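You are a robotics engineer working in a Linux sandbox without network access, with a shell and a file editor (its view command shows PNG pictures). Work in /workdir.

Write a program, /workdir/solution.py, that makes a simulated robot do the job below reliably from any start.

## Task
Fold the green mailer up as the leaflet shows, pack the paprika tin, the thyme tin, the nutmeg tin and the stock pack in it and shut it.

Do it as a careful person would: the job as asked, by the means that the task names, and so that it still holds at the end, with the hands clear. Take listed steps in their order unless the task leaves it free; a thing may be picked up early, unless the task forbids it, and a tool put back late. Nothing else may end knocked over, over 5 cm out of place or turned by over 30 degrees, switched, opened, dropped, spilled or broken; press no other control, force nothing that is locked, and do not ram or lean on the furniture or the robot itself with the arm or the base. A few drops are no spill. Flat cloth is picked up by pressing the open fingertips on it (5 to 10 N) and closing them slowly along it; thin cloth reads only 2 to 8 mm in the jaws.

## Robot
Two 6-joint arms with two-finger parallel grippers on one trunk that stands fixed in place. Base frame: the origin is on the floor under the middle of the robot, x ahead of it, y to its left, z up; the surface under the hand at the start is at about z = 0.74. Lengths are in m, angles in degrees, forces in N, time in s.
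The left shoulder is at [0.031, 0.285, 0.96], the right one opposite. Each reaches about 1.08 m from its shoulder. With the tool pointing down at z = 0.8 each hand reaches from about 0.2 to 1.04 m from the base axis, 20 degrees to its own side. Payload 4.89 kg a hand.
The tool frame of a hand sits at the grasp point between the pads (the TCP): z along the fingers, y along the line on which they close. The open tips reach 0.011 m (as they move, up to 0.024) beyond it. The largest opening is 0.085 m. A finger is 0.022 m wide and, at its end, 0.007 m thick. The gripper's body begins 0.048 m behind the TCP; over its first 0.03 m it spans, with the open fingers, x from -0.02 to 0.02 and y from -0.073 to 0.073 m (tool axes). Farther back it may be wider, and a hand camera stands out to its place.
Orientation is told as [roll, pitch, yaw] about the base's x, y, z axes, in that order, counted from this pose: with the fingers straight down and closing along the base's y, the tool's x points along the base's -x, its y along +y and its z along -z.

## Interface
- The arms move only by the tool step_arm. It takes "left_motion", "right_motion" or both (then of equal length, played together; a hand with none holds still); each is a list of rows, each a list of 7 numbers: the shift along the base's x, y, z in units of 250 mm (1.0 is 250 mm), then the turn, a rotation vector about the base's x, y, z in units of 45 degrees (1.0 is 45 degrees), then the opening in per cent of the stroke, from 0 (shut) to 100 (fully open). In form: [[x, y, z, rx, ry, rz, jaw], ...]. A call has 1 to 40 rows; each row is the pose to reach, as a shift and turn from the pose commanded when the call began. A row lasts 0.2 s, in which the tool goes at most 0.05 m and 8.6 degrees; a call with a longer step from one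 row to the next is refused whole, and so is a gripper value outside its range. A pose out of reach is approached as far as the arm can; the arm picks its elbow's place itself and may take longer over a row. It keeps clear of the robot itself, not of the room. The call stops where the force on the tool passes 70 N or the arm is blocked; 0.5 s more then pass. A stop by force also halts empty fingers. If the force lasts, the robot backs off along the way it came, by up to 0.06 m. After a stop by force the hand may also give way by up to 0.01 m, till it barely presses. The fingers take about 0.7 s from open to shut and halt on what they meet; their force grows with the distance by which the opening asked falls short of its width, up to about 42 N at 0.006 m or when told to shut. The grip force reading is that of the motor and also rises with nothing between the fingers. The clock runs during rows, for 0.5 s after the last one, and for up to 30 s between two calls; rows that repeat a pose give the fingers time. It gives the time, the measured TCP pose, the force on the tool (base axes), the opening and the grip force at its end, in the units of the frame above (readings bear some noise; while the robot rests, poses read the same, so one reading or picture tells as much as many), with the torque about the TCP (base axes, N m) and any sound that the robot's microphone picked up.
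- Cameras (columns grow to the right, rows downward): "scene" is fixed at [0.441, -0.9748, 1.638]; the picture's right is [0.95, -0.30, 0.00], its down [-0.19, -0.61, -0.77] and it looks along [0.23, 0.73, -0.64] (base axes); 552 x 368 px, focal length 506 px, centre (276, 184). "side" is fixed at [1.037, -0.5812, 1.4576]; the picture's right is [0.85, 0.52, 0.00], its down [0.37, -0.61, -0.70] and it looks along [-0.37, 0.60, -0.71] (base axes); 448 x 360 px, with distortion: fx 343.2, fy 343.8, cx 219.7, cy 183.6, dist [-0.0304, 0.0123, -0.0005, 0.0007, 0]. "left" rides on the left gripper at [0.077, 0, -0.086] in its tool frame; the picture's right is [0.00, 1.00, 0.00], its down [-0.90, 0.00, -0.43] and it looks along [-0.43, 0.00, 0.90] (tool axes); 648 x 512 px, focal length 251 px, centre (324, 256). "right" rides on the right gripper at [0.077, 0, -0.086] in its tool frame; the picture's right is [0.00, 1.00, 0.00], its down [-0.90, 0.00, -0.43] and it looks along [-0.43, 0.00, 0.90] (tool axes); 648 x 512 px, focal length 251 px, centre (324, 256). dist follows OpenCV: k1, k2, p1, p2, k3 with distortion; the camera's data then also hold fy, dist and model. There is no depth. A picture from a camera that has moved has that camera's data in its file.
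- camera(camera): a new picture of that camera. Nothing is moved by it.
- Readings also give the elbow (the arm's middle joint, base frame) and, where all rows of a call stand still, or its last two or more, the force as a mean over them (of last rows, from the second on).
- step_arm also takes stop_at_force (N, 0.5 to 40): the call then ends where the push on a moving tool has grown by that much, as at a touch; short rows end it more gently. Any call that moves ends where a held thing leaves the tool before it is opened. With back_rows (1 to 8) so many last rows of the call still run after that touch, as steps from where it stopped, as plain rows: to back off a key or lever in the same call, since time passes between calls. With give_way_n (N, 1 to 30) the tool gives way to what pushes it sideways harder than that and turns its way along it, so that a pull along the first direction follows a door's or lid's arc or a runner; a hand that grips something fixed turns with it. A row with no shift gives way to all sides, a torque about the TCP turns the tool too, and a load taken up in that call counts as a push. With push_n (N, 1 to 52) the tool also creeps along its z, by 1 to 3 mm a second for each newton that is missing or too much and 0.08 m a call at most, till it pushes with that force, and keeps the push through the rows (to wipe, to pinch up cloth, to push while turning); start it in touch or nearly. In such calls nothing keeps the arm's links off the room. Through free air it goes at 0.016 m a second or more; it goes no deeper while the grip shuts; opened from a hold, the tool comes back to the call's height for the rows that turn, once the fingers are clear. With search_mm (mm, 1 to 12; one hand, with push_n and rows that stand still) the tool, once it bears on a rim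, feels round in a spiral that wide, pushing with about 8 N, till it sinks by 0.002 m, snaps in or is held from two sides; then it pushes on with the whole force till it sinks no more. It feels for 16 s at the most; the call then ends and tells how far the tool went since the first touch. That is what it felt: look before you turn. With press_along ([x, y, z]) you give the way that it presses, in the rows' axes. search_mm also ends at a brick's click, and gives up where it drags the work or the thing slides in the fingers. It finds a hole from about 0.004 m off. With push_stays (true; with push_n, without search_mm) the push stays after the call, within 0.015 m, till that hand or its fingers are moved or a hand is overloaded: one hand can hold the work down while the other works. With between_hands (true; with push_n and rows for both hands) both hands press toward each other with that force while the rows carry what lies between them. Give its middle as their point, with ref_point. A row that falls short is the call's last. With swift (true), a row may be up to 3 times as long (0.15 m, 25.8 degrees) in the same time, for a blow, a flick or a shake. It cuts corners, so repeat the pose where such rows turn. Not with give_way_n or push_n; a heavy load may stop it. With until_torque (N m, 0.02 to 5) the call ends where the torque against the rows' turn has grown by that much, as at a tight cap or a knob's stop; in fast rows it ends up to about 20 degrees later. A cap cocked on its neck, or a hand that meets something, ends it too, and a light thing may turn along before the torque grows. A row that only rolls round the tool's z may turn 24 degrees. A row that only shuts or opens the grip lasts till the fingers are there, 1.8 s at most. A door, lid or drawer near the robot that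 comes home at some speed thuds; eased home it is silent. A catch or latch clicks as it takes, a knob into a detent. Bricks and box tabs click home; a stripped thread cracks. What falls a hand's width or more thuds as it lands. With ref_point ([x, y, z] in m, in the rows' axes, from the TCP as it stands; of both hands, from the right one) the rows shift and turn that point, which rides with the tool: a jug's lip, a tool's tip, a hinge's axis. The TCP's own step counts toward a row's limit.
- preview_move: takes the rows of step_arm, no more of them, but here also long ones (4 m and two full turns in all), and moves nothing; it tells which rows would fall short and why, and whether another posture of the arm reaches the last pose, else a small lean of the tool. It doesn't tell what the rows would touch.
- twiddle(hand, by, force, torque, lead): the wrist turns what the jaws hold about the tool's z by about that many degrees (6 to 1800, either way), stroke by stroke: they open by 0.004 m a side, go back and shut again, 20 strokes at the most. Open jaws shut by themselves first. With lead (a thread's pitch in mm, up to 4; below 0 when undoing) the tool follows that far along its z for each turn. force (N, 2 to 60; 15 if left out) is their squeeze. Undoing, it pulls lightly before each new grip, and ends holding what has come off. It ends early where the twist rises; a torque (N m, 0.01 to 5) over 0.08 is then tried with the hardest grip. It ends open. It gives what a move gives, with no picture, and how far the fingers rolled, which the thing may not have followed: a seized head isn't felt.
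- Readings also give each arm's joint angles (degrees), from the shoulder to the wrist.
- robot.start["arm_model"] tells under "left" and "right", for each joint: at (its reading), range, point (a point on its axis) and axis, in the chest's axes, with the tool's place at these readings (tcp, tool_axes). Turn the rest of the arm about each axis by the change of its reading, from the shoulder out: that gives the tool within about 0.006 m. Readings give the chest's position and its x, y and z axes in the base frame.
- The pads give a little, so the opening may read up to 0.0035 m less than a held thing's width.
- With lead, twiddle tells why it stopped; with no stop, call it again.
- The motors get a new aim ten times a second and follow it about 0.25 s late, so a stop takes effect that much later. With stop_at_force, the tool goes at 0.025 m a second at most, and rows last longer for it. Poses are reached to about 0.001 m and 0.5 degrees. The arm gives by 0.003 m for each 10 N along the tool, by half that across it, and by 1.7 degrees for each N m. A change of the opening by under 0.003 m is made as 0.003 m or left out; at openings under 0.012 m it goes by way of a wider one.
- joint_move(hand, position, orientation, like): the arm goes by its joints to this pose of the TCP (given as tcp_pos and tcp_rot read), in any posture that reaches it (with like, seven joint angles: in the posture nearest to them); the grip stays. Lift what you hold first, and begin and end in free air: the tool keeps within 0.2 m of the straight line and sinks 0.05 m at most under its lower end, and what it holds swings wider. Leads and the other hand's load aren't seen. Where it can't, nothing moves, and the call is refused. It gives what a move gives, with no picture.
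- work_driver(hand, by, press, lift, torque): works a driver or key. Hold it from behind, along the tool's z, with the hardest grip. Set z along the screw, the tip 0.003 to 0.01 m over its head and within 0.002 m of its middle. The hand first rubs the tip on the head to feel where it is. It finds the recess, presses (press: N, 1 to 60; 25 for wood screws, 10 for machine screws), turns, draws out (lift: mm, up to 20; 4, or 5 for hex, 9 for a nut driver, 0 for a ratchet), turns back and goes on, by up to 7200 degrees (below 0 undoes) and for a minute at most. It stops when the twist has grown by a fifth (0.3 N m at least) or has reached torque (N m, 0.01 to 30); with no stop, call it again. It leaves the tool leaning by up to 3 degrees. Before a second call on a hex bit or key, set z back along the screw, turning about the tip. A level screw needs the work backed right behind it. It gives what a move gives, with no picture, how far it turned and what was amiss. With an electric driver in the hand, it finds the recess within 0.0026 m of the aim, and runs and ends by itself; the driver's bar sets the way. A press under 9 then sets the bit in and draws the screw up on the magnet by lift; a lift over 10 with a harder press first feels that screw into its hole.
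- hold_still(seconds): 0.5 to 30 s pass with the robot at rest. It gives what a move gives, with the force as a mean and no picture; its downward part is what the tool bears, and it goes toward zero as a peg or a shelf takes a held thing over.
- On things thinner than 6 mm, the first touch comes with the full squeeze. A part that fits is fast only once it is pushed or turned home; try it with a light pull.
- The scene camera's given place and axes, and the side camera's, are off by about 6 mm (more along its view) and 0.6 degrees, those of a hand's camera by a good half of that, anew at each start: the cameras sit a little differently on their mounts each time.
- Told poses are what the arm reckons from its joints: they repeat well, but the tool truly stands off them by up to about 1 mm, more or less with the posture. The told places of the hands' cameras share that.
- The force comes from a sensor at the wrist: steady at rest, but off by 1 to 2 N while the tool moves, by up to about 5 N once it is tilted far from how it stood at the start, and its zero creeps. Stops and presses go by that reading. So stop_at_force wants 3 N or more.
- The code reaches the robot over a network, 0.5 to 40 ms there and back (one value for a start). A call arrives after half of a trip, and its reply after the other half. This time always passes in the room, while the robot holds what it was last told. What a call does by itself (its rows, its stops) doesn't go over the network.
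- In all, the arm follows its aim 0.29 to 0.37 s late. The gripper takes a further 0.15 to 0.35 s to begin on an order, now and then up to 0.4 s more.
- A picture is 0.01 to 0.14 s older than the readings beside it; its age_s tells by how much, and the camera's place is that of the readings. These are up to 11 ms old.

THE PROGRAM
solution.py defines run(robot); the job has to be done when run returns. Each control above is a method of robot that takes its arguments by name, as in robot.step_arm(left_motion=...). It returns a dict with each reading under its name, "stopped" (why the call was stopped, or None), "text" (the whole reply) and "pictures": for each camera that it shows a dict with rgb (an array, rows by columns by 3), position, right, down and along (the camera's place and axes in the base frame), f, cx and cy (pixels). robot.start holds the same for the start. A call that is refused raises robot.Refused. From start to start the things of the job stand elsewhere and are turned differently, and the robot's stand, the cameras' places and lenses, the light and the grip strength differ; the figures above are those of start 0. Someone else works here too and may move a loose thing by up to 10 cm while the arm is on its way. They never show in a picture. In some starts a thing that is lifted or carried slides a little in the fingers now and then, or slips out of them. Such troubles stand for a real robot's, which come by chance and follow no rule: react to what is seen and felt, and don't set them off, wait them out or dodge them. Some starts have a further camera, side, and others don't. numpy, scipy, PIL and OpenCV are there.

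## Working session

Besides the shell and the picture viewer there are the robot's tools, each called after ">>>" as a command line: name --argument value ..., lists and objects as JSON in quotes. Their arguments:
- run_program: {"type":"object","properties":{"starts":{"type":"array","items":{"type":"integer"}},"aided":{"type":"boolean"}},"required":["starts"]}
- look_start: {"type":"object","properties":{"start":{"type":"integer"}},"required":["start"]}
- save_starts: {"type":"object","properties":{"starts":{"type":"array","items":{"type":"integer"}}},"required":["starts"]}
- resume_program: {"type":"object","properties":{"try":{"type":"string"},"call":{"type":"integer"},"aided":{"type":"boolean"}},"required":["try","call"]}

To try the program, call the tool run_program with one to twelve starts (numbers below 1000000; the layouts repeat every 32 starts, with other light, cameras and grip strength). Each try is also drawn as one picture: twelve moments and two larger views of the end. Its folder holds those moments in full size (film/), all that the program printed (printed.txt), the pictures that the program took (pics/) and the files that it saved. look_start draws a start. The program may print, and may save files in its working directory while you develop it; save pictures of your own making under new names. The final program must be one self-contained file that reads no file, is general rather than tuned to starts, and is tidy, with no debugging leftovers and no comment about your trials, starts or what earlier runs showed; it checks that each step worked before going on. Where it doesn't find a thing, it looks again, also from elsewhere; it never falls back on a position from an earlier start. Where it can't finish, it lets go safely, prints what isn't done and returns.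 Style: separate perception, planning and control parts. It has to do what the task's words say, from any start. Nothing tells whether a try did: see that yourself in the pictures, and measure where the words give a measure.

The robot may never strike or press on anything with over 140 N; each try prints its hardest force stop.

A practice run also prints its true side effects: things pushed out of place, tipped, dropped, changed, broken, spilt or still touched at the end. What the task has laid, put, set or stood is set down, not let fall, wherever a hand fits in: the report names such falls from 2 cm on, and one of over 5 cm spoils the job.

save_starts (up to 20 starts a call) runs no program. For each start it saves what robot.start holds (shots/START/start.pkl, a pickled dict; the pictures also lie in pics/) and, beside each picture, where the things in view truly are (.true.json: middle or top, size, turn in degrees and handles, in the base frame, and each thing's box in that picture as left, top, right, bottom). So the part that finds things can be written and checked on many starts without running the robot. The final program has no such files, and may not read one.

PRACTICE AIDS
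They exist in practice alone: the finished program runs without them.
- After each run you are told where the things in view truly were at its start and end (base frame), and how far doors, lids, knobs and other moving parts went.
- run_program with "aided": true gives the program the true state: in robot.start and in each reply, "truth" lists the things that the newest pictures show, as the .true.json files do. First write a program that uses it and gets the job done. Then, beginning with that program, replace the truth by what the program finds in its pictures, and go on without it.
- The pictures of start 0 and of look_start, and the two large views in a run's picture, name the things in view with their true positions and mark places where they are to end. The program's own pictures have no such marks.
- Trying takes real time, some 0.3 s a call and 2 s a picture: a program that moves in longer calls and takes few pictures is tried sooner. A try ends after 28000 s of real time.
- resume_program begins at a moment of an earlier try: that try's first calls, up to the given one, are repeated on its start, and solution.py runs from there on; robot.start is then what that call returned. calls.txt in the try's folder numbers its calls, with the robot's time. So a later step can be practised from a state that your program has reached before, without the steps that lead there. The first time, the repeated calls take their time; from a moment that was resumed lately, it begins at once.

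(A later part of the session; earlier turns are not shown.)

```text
truly, at the start (base frame, m): green mailer middle [0.696, -0.03, 0.741], turned -128.0 degrees; paprika tin middle [0.641, 0.216, 0.75], turned -92.0 degrees; green mailer inside top [0.699, -0.033, 0.743], turned -128.0 degrees; thyme tin middle [0.735, 0.257, 0.75], turned -122.0 degrees; nutmeg tin middle [0.656, -0.389, 0.75], turned -13.0 degrees; stock pack middle [0.926, -0.356, 0.749], turned 78.0 degrees; green mailer right inner wall middle [0.575, -0.185, 0.741], turned to 0.0 degrees (shut 90.0, open 0.0); green mailer right wall top middle [0.595, -0.16, 0.741], turned to 0.0 degrees (shut 90.0, open 0.0); green mailer right outer wall middle [0.615, -0.135, 0.741], turned to -0.0 degrees (shut 90.0, open 0.0); green mailer right back ear middle [0.687, -0.183, 0.741], turned to 0.0 degrees (shut 90.0, open 0.0); green mailer front wall middle [0.627, 0.024, 0.741], turned to 0.0 degrees (shut 90.0, open 0.0); green mailer right front ear middle [0.55, -0.076, 0.741], turned to -0.0 degrees (shut 90.0, open 0.0); green mailer right lid wing middle [0.765, -0.228, 0.741], turned to 0.0 degrees (shut 90.0, open 0.0); green mailer left front ear middle [0.706, 0.122, 0.741], turned to -0.0 degrees (shut 90.0, open 0.0); green mailer back wall middle [0.766, -0.085, 0.741], turned to -0.0 degrees (shut 90.0, open 0.0); green mailer left outer wall middle [0.778, 0.074, 0.741], turned to -0.0 degrees (shut 90.0, open 0.0)
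truly, at the end (base frame, m): green mailer middle [0.641, -0.014, 0.741], turned -85.0 degrees; paprika tin middle [0.66, 0.045, 0.753], turned -42.0 degrees; green mailer inside top [0.645, -0.014, 0.743], turned -85.0 degrees; thyme tin middle [0.63, -0.071, 0.753], turned -111.0 degrees; nutmeg tin middle [0.623, -0.002, 0.753], turned -7.0 degrees; stock pack middle [0.676, -0.032, 0.752], turned 95.0 degrees; green mailer right wall top middle [0.65, -0.114, 0.8], turned to 90.3 degrees (shut 90.0, open 0.0); green mailer left wall top middle [0.631, 0.086, 0.799], turned to 93.7 degrees (shut 90.0, open 0.0); green mailer right front ear middle [0.617, -0.117, 0.77], turned to 89.5 degrees (shut 90.0, open 0.0); green mailer right outer wall middle [0.65, -0.117, 0.771], turned to 89.5 degrees (shut 90.0, open 0.0); green mailer left outer wall middle [0.631, 0.089, 0.771], turned to 89.5 degrees (shut 90.0, open 0.0); green mailer right lid wing middle [0.648, -0.105, 0.778], turned to 92.9 degrees (shut 90.0, open 0.0); green mailer right inner wall middle [0.649, -0.11, 0.771], turned to 89.0 degrees (shut 90.0, open 0.0); green mailer left lid wing middle [0.632, 0.076, 0.778], turned to 94.1 degrees (shut 90.0, open 0.0); green mailer left inner wall middle [0.632, 0.082, 0.771], turned to 85.6 degrees (shut 90.0, open 0.0); green mailer left front ear middle [0.598, 0.083, 0.77], turned to 89.5 degrees (shut 90.0, open 0.0)
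truly, parts that move: green mailer right inner wall turns from 90 (shut) to 0 (open) degrees: 0 at the start, 0 to 99.4 on the way, 89 at the end; green mailer right wall top turns from 90 (shut) to 0 (open) degrees: 0 at the start, 0 to 99 on the way, 90.3 at the end; green mailer right outer wall turns from 90 (shut) to 0 (open) degrees: -0 at the start, -0 to 90.5 on the way, 89.5 at the end; green mailer right back ear turns from 90 (shut) to 0 (open) degrees: 0 at the start, -42.9 to 149.3 on the way, 89.5 at the end; green mailer front wall turns from 90 (shut) to 0 (open) degrees: 0 at the start, -3.4 to 148.9 on the way, 89.2 at the end; green mailer right front ear turns from 90 (shut) to 0 (open) degrees: -0 at the start, -36.6 to 153.6 on the way, 89.5 at the end; green mailer right lid wing turns from 90 (shut) to 0 (open) degrees: 0 at the start, 0 to 158.6 on the way, 92.9 at the end; green mailer left front ear turns from 90 (shut) to 0 (open) degrees: -0 at the start, -36.6 to 153.7 on the way, 89.5 at the end
A thing slipped out of the fingers and is looked for again.
The mailer is folded, packed and shut.

start 334: the program ran to its end; ended at 808 s after 445 calls; force stops 0; side effects: none; picture: runs/059_start334/film.png
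truly, at the start (base frame, m): green mailer middle [0.71, 0.018, 0.741], turned -121.0 degrees; paprika tin middle [0.64, 0.329, 0.75], turned 25.0 degrees; green mailer inside top [0.713, 0.016, 0.743], turned -121.0 degrees; thyme tin middle [0.848, 0.297, 0.75], turned -127.0 degrees; nutmeg tin middle [0.601, -0.328, 0.75], turned -151.0 degrees; stock pack middle [0.819, -0.312, 0.749], turned -124.0 degrees; green mailer right inner wall middle [0.609, -0.151, 0.741], turned to 0.0 degrees (shut 90.0, open 0.0); green mailer right wall top middle [0.625, -0.123, 0.741], turned to 0.0 degrees (shut 90.0, open 0.0); green mailer left front ear middle [0.7, 0.171, 0.741], turned to -0.0 degrees (shut 90.0, open 0.0); green mailer right outer wall middle [0.642, -0.096, 0.741], turned to -0.0 degrees (shut 90.0, open 0.0); green mailer right back ear middle [0.719, -0.135, 0.741], turned to 0.0 degrees (shut 90.0, open 0.0); green mailer left inner wall middle [0.811, 0.187, 0.741], turned to 0.0 degrees (shut 90.0, open 0.0); green mailer left wall top middle [0.795, 0.159, 0.741], turned to 0.0 degrees (shut 90.0, open 0.0); green mailer right front ear middle [0.571, -0.046, 0.741], turned to -0.0 degrees (shut 90.0, open 0.0); green mailer left outer wall middle [0.778, 0.132, 0.741], turned to -0.0 degrees (shut 90.0, open 0.0); green mailer right lid wing middle [0.802, -0.17, 0.741], turned to 0.0 degrees (shut 90.0, open 0.0)
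truly, at the end (base frame, m): green mailer middle [0.636, -0.013, 0.741], turned -85.0 degrees; paprika tin middle [0.654, 0.046, 0.753], turned 30.0 degrees; green mailer inside top [0.64, -0.012, 0.743], turned -85.0 degrees; thyme tin middle [0.624, -0.07, 0.753], turned -130.0 degrees; nutmeg tin middle [0.618, 0.0, 0.753], turned -148.0 degrees; stock pack middle [0.672, -0.03, 0.752], turned -85.0 degrees; green mailer right wall top middle [0.645, -0.113, 0.799], turned to 93.6 degrees (shut 90.0, open 0.0); green mailer left wall top middle [0.627, 0.087, 0.8], turned to 89.2 degrees (shut 90.0, open 0.0); green mailer right front ear middle [0.612, -0.116, 0.77], turned to 89.5 degrees (shut 90.0, open 0.0); green mailer right outer wall middle [0.646, -0.116, 0.771], turned to 89.5 degrees (shut 90.0, open 0.0); green mailer right lid wing middle [0.644, -0.103, 0.778], turned to 93.4 degrees (shut 90.0, open 0.0); green mailer left outer wall middle [0.627, 0.09, 0.771], turned to 89.5 degrees (shut 90.0, open 0.0); green mailer right inner wall middle [0.645, -0.109, 0.771], turned to 85.6 degrees (shut 90.0, open 0.0); green mailer left lid wing middle [0.627, 0.077, 0.778], turned to 93.7 degrees (shut 90.0, open 0.0); green mailer left inner wall middle [0.627, 0.083, 0.771], turned to 90.1 degrees (shut 90.0, open 0.0); green mailer left front ear middle [0.594, 0.084, 0.77], turned to 89.5 degrees (shut 90.0, open 0.0)
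truly, parts that move: green mailer right inner wall turns from 90 (shut) to 0 (open) degrees: 0 at the start, 0 to 109.1 on the way, 85.6 at the end; green mailer right wall top turns from 90 (shut) to 0 (open) degrees: 0 at the start, 0 to 99.1 on the way, 93.6 at the end; green mailer left front ear turns from 90 (shut) to 0 (open) degrees: -0 at the start, -45.7 to 154.6 on the way, 89.5 at the end; green mailer right outer wall turns from 90 (shut) to 0 (open) degrees: -0 at the start, -0 to 90.5 on the way, 89.5 at the end; green mailer right back ear turns from 90 (shut) to 0 (open) degrees: 0 at the start, -45.5 to 150.4 on the way, 89.5 at the end; green mailer left inner wall turns from 90 (shut) to 0 (open) degrees: 0 at the start, 0 to 109.8 on the way, 90.1 at the end; green mailer left wall top turns from 90 (shut) to 0 (open) degrees: 0 at the start, 0 to 99.5 on the way, 89.2 at the end; green mailer right front ear turns from 90 (shut) to 0 (open) degrees: -0 at the start, -45.7 to 154.1 on the way, 89.5 at the end
The mailer is folded, packed and shut.

start 337: the program ran to its end; ended at 777 s after 431 calls; force stops 0; side effects: none; picture: runs/059_start337/film.png
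truly, at the start (base frame, m): green mailer middle [0.695, -0.025, 0.741], turned -58.0 degrees; paprika tin middle [0.671, 0.335, 0.75], turned 65.0 degrees; green mailer inside top [0.698, -0.023, 0.743], turned -58.0 degrees; thyme tin middle [0.944, 0.266, 0.75], turned 47.0 degrees; nutmeg tin middle [0.903, -0.204, 0.75], turned -68.0 degrees; stock pack middle [0.651, -0.399, 0.749], turned 140.0 degrees; green mailer left inner wall middle [0.592, 0.142, 0.741], turned to 0.0 degrees (shut 90.0, open 0.0); green mailer left wall top middle [0.609, 0.115, 0.741], turned to 0.0 degrees (shut 90.0, open 0.0); green mailer left back ear middle [0.703, 0.128, 0.741], turned to 0.0 degrees (shut 90.0, open 0.0); green mailer left outer wall middle [0.626, 0.088, 0.741], turned to -0.0 degrees (shut 90.0, open 0.0); green mailer left lid wing middle [0.785, 0.163, 0.741], turned to 0.0 degrees (shut 90.0, open 0.0); green mailer front wall middle [0.62, -0.071, 0.741], turned to 0.0 degrees (shut 90.0, open 0.0); green mailer right front ear middle [0.687, -0.178, 0.741], turned to -0.0 degrees (shut 90.0, open 0.0); green mailer left front ear middle [0.555, 0.037, 0.741], turned to -0.0 degrees (shut 90.0, open 0.0); green mailer right outer wall middle [0.764, -0.138, 0.741], turned to -0.0 degrees (shut 90.0, open 0.0); green mailer right wall top middle [0.781, -0.166, 0.741], turned to 0.0 degrees (shut 90.0, open 0.0)
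truly, at the end (base frame, m): green mailer middle [0.643, -0.013, 0.741], turned -85.0 degrees; green mailer inside top [0.647, -0.013, 0.743], turned -85.0 degrees; thyme tin middle [0.632, -0.07, 0.753], turned 51.0 degrees; nutmeg tin middle [0.625, -0.002, 0.753], turned -62.0 degrees; stock pack middle [0.678, -0.032, 0.752], turned 95.0 degrees; green mailer right wall top middle [0.652, -0.113, 0.799], turned to 91.9 degrees (shut 90.0, open 0.0); green mailer left wall top middle [0.634, 0.087, 0.799], turned to 93.6 degrees (shut 90.0, open 0.0); green mailer right front ear middle [0.619, -0.116, 0.77], turned to 89.5 degrees (shut 90.0, open 0.0); green mailer right outer wall middle [0.652, -0.116, 0.771], turned to 89.5 degrees (shut 90.0, open 0.0); green mailer left outer wall middle [0.634, 0.09, 0.771], turned to 89.5 degrees (shut 90.0, open 0.0); green mailer right lid wing middle [0.65, -0.103, 0.778], turned to 95.4 degrees (shut 90.0, open 0.0); green mailer right inner wall middle [0.652, -0.109, 0.771], turned to 87.4 degrees (shut 90.0, open 0.0); green mailer left lid wing middle [0.634, 0.077, 0.778], turned to 93.8 degrees (shut 90.0, open 0.0); green mailer left inner wall middle [0.634, 0.083, 0.771], turned to 85.7 degrees (shut 90.0, open 0.0); green mailer left front ear middle [0.601, 0.084, 0.77], turned to 89.5 degrees (shut 90.0, open 0.0); green mailer left back ear middle [0.666, 0.09, 0.769], turned to 89.5 degrees (shut 90.0, open 0.0)
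truly, parts that move: green mailer left inner wall turns from 90 (shut) to 0 (open) degrees: 0 at the start, 0 to 109.6 on the way, 85.7 at the end; green mailer left wall top turns from 90 (shut) to 0 (open) degrees: 0 at the start, 0 to 99.6 on the way, 93.6 at the end; green mailer left back ear turns from 90 (shut) to 0 (open) degrees: 0 at the start, -41.1 to 151.1 on the way, 89.5 at the end; green mailer left outer wall turns from 90 (shut) to 0 (open) degrees: -0 at the start, -0.1 to 90.4 on the way, 89.5 at the end; green mailer left lid wing turns from 90 (shut) to 0 (open) degrees: 0 at the start, 0 to 159.5 on the way, 93.8 at the end; green mailer front wall turns from 90 (shut) to 0 (open) degrees: 0 at the start, -3.3 to 151.8 on the way, 89.2 at the end; green mailer right front ear turns from 90 (shut) to 0 (open) degrees: -0 at the start, -47.8 to 152 on the way, 89.5 at the end; green mailer left front ear turns from 90 (shut) to 0 (open) degrees: -0 at the start, -47.8 to 153.5 on the way, 89.5 at the end
The mailer is folded, packed and shut.

start 343: the program ran to its end; ended at 859 s after 455 calls; force stops 0; side effects: none; picture: runs/059_start343/film.png
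truly, at the start (base frame, m): green mailer middle [0.738, 0.135, 0.741], turned -69.0 degrees; paprika tin middle [0.63, 0.438, 0.75], turned 107.0 degrees; green mailer inside top [0.741, 0.136, 0.743], turned -69.0 degrees; thyme tin middle [0.596, 0.348, 0.75], turned -169.0 degrees; nutmeg tin middle [0.784, -0.256, 0.75], turned 37.0 degrees; stock pack middle [0.843, -0.163, 0.749], turned -139.0 degrees; green mailer left front ear middle [0.612, 0.221, 0.741], turned to -0.0 degrees (shut 90.0, open 0.0); green mailer right front ear middle [0.702, -0.014, 0.741], turned to -0.0 degrees (shut 90.0, open 0.0); green mailer left inner wall middle [0.667, 0.318, 0.741], turned to 0.0 degrees (shut 90.0, open 0.0); green mailer left wall top middle [0.679, 0.288, 0.741], turned to 0.0 degrees (shut 90.0, open 0.0); green mailer left outer wall middle [0.69, 0.258, 0.741], turned to -0.0 degrees (shut 90.0, open 0.0); green mailer front wall middle [0.656, 0.103, 0.741], turned to 0.0 degrees (shut 90.0, open 0.0); green mailer right wall top middle [0.797, -0.019, 0.741], turned to 0.0 degrees (shut 90.0, open 0.0); green mailer right inner wall middle [0.808, -0.049, 0.741], turned to 0.0 degrees (shut 90.0, open 0.0); green mailer right outer wall middle [0.785, 0.011, 0.741], turned to -0.0 degrees (shut 90.0, open 0.0); green mailer left back ear middle [0.773, 0.283, 0.741], turned to 0.0 degrees (shut 90.0, open 0.0)
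truly, at the end (base frame, m): green mailer middle [0.66, 0.173, 0.741], turned -16.0 degrees; paprika tin middle [0.612, 0.221, 0.753], turned -175.0 degrees; green mailer inside top [0.661, 0.177, 0.743], turned -16.0 degrees; thyme tin middle [0.729, 0.156, 0.753], turned -97.0 degrees; nutmeg tin middle [0.645, 0.186, 0.753], turned 98.0 degrees; stock pack middle [0.701, 0.204, 0.752], turned -16.0 degrees; green mailer tuck flap middle [0.65, 0.136, 0.886], turned to 55.5 degrees (shut 90.0, open 0.0); green mailer left lid wing middle [0.575, 0.203, 0.832], turned to 93.8 degrees (shut 90.0, open 0.0); green mailer lid middle [0.667, 0.195, 0.844], turned to 39.6 degrees (shut 90.0, open 0.0); green mailer left wall top middle [0.564, 0.2, 0.799], turned to 93.6 degrees (shut 90.0, open 0.0); green mailer left inner wall middle [0.568, 0.199, 0.771], turned to 85.7 degrees (shut 90.0, open 0.0); green mailer left outer wall middle [0.561, 0.201, 0.771], turned to 89.5 degrees (shut 90.0, open 0.0); green mailer left front ear middle [0.555, 0.169, 0.769], turned to 89.5 degrees (shut 90.0, open 0.0); green mailer left back ear middle [0.573, 0.232, 0.769], turned to 89.5 degrees (shut 90.0, open 0.0); green mailer right lid wing middle [0.75, 0.153, 0.832], turned to 91.9 degrees (shut 90.0, open 0.0); green mailer front wall middle [0.644, 0.116, 0.77], turned to 90.6 degrees (shut 90.0, open 0.0)
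truly, parts that move: green mailer left front ear turns from 90 (shut) to 0 (open) degrees: -0 at the start, -46.6 to 153.7 on the way, 89.5 at the end; green mailer right front ear turns from 90 (shut) to 0 (open) degrees: -0 at the start, -46.6 to 151.5 on the way, 89.5 at the end; green mailer left inner wall turns from 90 (shut) to 0 (open) degrees: 0 at the start, 0 to 109.9 on the way, 85.7 at the end; green mailer left wall top turns from 90 (shut) to 0 (open) degrees: 0 at the start, -0.1 to 99.6 on the way, 93.6 at the end; green mailer left outer wall turns from 90 (shut) to 0 (open) degrees: -0 at the start, -0.1 to 90.4 on the way, 89.5 at the end; green mailer front wall turns from 90 (shut) to 0 (open) degrees: 0 at the start, -3.6 to 151.4 on the way, 90.6 at the end; green mailer right wall top turns from 90 (shut) to 0 (open) degrees: 0 at the start, 0 to 99 on the way, 85.4 at the end; green mailer right inner wall turns from 90 (shut) to 0 (open) degrees: 0 at the start, -0.1 to 103.3 on the way, 93.9 at the end
Stopped, as the mailer does not look as it should. Not done: shut the lid.
```

```bash
cd /workdir; tail -75 runs/059_start343/calls.txt | awk '{printf "%s:%s:%s ", $1,$2,substr($4,1,3)}'; echo; ls runs/059_start343/pics/*.png | sed 's/.*\///' | tail -22 | tr '\n' ' '; echo; tail -60 runs/059_start337/calls.txt | awk '{printf "%s:%s:%s ", $1,$2,substr($4,1,3)}'
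```

```text
381:697.4:cam 382:699.7:ste 383:699.7:cam 384:701.9:ste 385:704.1:ste 386:706.0:ste 387:707.0:ste 388:712.2:ste 389:713.7:ste 390:719.3:ste 391:723.8:hol 392:727.2:ste 393:729.8:ste 394:730.9:ste 395:733.4:ste 396:733.5:cam 397:733.5:cam 398:736.4:ste 399:738.4:ste 400:739.3:ste 401:743.2:ste 402:747.5:ste 403:749.1:ste 404:750.4:ste 405:752.4:ste 406:757.9:hol 407:760.2:ste 408:761.4:ste 409:764.9:ste 410:764.9:cam 411:765.0:cam 412:767.4:ste 413:769.4:ste 414:770.3:ste 415:775.3:ste 416:779.7:ste 417:781.2:ste 418:782.5:ste 419:783.8:ste 420:789.4:hol 421:792.6:ste 422:793.7:ste 423:798.4:ste 424:798.4:cam 425:798.5:cam 426:801.2:ste 427:803.3:ste 428:804.2:ste 429:808.5:ste 430:811.5:ste 431:812.8:ste 432:814.1:ste 433:816.4:ste 434:818.4:ste 435:820.1:ste 436:821.2:ste 437:822.3:ste 438:824.6:ste 439:826.4:ste 440:828.9:ste 441:830.0:ste 442:831.3:ste 443:832.6:ste 444:834.1:ste 445:836.2:ste 446:839.5:ste 447:839.6:cam 448:839.6:cam 449:846.2:ste 450:846.2:cam 451:846.3:cam 452:852.6:ste 453:852.6:cam 454:852.7:cam 455:859.4:ste 
392_right.png 394_right.png 398_right.png 410_left.png 411_right.png 413_right.png 417_right.png 427_left.png 428_right.png 430_right.png 444_left.png 445_right.png 459_left.png 460_right.png 473_left.png 474_right.png 497_left.png 498_right.png 500_left.png 501_right.png 504_left.png 505_right.png 
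372:660.1:cam 373:660.1:cam 374:662.7:ste 375:664.7:ste 376:665.6:ste 377:669.5:ste 378:673.8:ste 379:675.2:ste 380:676.5:ste 381:678.7:ste 382:684.2:hol 383:686.5:ste 384:687.5:ste 385:691.2:ste 386:691.2:cam 387:691.2:cam 388:694.8:ste 389:696.9:ste 390:697.8:ste 391:702.7:ste 392:707.0:ste 393:709.4:ste 394:710.6:ste 395:711.9:ste 396:717.4:hol 397:719.8:ste 398:720.9:ste 399:725.4:ste 400:725.5:cam 401:725.5:cam 402:728.2:ste 403:730.1:ste 404:731.0:ste 405:735.3:ste 406:738.1:ste 407:739.4:ste 408:740.7:ste 409:742.0:ste 410:743.2:ste 411:744.9:ste 412:746.0:ste 413:747.3:ste 414:748.3:ste 415:750.0:ste 416:751.5:ste 417:752.4:ste 418:753.7:ste 419:755.0:ste 420:756.4:ste 421:757.5:ste 422:760.8:ste 423:760.8:cam 424:760.9:cam 425:767.5:ste 426:770.6:ste 427:772.1:hol 428:773.2:ste 429:776.5:ste 430:776.5:cam 431:776.5:cam 
```

View /workdir/runs/059_start343/film.png

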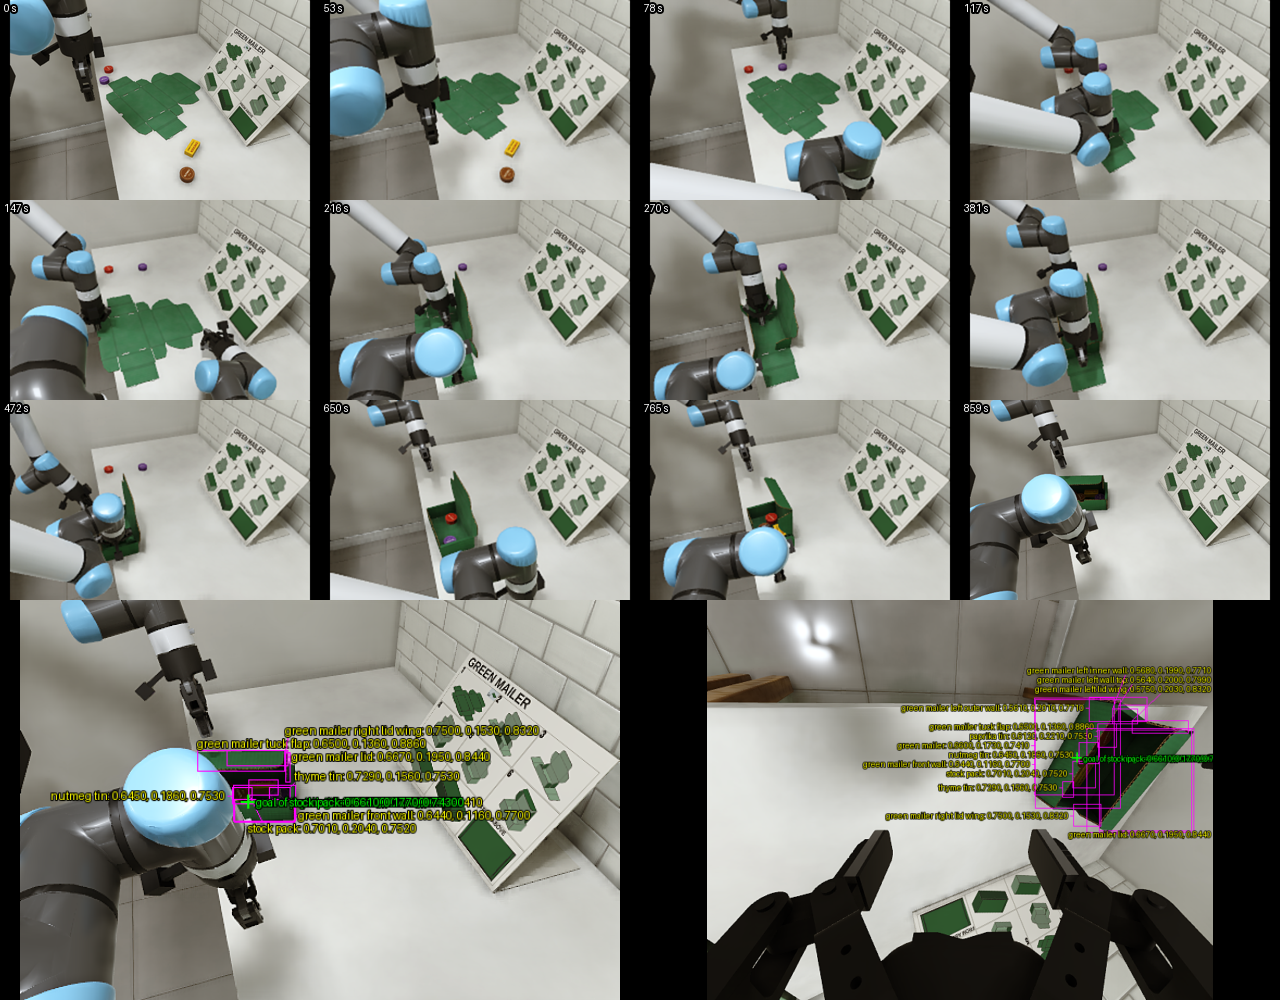

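```bash
cd /workdir; ls runs | tail -20; ls runs/059_start343 runs/059_start343/film; sed -n 418,460p runs/059_start343/calls.txt; cat runs/059_start343/printed.txt; ls runs/059_start343/pics | tail -40
```

```text
057_start252
057_start256
057_start259
057_start275
057_start290
058_start228
058_start259
058_start81
059_start322
059_start323
059_start325
059_start326
059_start327
059_start329
059_start330
059_start333
059_start334
059_start337
059_start343
059_start356
runs/059_start343:
calls.txt
film
film.png
pics
printed.txt
solution.py

runs/059_start343/film:
00_0s.png
01_53s.png
02_78s.png
03_117s.png
04_147s.png
05_216s.png
06_270s.png
07_381s.png
08_472s.png
09_650s.png
10_765s.png
11_859s.png
418 782.5 s step_arm
419 783.8 s step_arm
420 789.4 s hold_still
421 792.6 s step_arm
422 793.7 s step_arm
423 798.4 s step_arm
424 798.4 s camera
425 798.5 s camera
426 801.2 s step_arm
427 803.3 s step_arm
428 804.2 s step_arm
429 808.5 s step_arm
430 811.5 s step_arm
431 812.8 s step_arm
432 814.1 s step_arm
433 816.4 s step_arm
434 818.4 s step_arm
435 820.1 s step_arm
436 821.2 s step_arm
437 822.3 s step_arm
438 824.6 s step_arm
439 826.4 s step_arm
440 828.9 s step_arm
441 830.0 s step_arm
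442 831.3 s step_arm
443 832.6 s step_arm
444 834.1 s step_arm
445 836.2 s step_arm
446 839.5 s step_arm
447 839.6 s camera
448 839.6 s camera
449 846.2 s step_arm
450 846.2 s camera
451 846.3 s camera
452 852.6 s step_arm
453 852.6 s camera
454 852.7 s camera
455 859.4 s step_arm
Stopped, as the mailer does not look as it should. Not done: shut the lid.
398_right.json
398_right.png
410_left.json
410_left.png
411_right.json
411_right.png
413_right.json
413_right.png
417_right.json
417_right.png
427_left.json
427_left.png
428_right.json
428_right.png
430_right.json
430_right.png
444_left.json
444_left.png
445_right.json
445_right.png
459_left.json
459_left.png
460_right.json
460_right.png
473_left.json
473_left.png
474_right.json
474_right.png
497_left.json
497_left.png
498_right.json
498_right.png
500_left.json
500_left.png
501_right.json
501_right.png
504_left.json
504_left.png
505_right.json
505_right.png
```

```bash
cd /workdir; wc -l src/*.py solution.py; grep -n "def " src/4_control.py; grep -n "def lid_close" -A 75 src/3_*.py
```

```text
   215 src/1_geometry.py
   374 src/2_perception.py
   567 src/3_planning.py
   594 src/4_control.py
   135 src/devwrap.py
  1750 solution.py
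  3635 total
18:    def __init__(self, robot):
25:    def call(self, control, **arguments):
35:    def read(self, side, key):
38:    def measured(self, side):
43:    def gap(self, side, pose):
46:    def settle(self, side):
50:    def motions(self, rows):
51:        def row(aim, pose):
58:    def move(self, paths, step=40.0, swing=8.0, **options):
86:    def run(self, side, *strokes):
95:    def reaches(self, side, poses):
99:    def press(self, side, force):
102:    def lift(self, sides, height):
108:    def mark(self):
111:    def retrace(self, side):
117:    def grips(self, side, force=4):
124:    def __init__(self, robot):
133:    def steps(self):
147:    def views_from(self, poses):
155:    def table_views(self, number):
158:    def lookout(self, side, number=0):
163:    def close_views(self, number):
166:    def survey(self):
180:    def calibrate(self):
189:    def find_on_table(self, name, views, near=None):
196:    def find_things(self, names, views=()):
211:    def inspect(self, ranges=None, *guesses):
228:    def holding(self, hold):
238:    def perform(self, side, strokes):
247:    def work(self, hold, strokes):
251:    def crease(self, name, least, aim, first, most, fold_to):
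262:    def slide(self, berth):
280:    def fold_back_wall(self):
290:        def fold_to(top):
296:    def lift_lid(self):
305:    def fold_front_wall(self):
306:        def fold_to(top):
315:    def fold_ears(self):
332:    def roll_side_walls(self):
338:    def roll_side_wall(self, side):
359:    def carry_box(self):
373:    def others(self, name):
376:    def choose_grasp(self, thing, tilts, any_way):
386:    def take(self, name, tilts, any_way=False):
407:    def grip(self, side, grasp, place):
422:    def deliver(self, side, path, rest, width):
438:    def make_room(self):
459:    def set_aside(self, name, frames):
470:    def pack_things(self):
479:    def pack(self, name, slot):
492:    def note_if_packed(self, thing):
497:    def look_inside(self, names):
512:    def arrange(self):
525:    def drag(self, thing):
537:    def fold_lid_flaps(self):
538:        def fold_tuck(top):
544:            def fold_wing(top, side=side):
550:    def shut_lid(self):
566:    def press_lid(self):
573:    def let_go(self):
584:def run(robot):
525:def lid_close(side):
526-    """Open jaws bow the lid and funnel its tuck in behind the front wall; then they push the lid down.
527-
528-    Gives the strokes up to the tuck's entry, and those after it. Angles are the lid's over the level.
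529-    """
530-    hinge = vec(59, 59.5)
531-
532-    def jaws(front, back):
533-        y, z = back - front
534-        return tip((0, *(front + back) / 2), attitude(side * 90, 0, -np.degrees(np.arctan2(z, y))),
535-                   min(OPEN, np.hypot(y, z)))
536-
537-    def back_finger(point, lean=0.0):
538-        return jaws(point + OPEN * cos_sin(180 - lean), point)
539-
540-    def on_lid(angle, along):
541-        return hinge + along * cos_sin(180 - angle) + 1.5 * cos_sin(90 - angle)
542-
543-    def on_tuck(angle, fold, along):
544-        crease = hinge + 114.5 * cos_sin(180 - angle)
545-        return crease + along * cos_sin(180 - angle + fold) + 1.5 * cos_sin(90 - angle + fold)
546-
547-    funnel = [(45, 88, 45, 42), (45, 86, 60, 42), (44, 82, 75, 41), (42, 78, 90, 38), (39, 74, 103, 34),
548-              (34, 68, 112, 30), (28, 62, 113, 28), (22, 60, 110, 24), (16, 60, 104, 16)]
549-    entry = [Stroke([tip((side * 170, 30, 235), attitude(0, side * 20), OPEN),
550-                     tip((side * 100, 30, 245), attitude(side * 60), OPEN),
551-                     back_finger(vec(74, 240)), back_finger(vec(74, 152))]),
552-             Stroke([back_finger(on_lid(angle, 90), np.interp(angle, [45, 80], [22, 0]))
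553-                     for angle in (90, 80, 72, 66, 60, 52, 45)], step=8)]
554-    entry += [Stroke([jaws(on_tuck(angle, fold, down), on_lid(angle, along))] * 2, step=8, swing=5)
555-              for angle, along, fold, down in funnel]
556-    home = [Stroke([back_finger(on_lid(15, 60))] * 3),
557-            Stroke([back_finger(on_lid(6, 60))], step=3, stop=15),
558-            Stroke([back_finger(on_lid(6, 60)).shifted(z=45)])]
559-    return entry, home
560-
561-
562-def lid_press(side):
563-    """Shut fingers press the lid's front down level with the walls. Gives the way down and the way up."""
564-    def at(z):
565-        return tip((0, -45, z), attitude(side * 90))
566-
567-    return [Stroke([at(125)] * 4 + [at(95)]), Stroke([at(60)], step=3, stop=20, dwell=1)], [Stroke([at(120)])]
```

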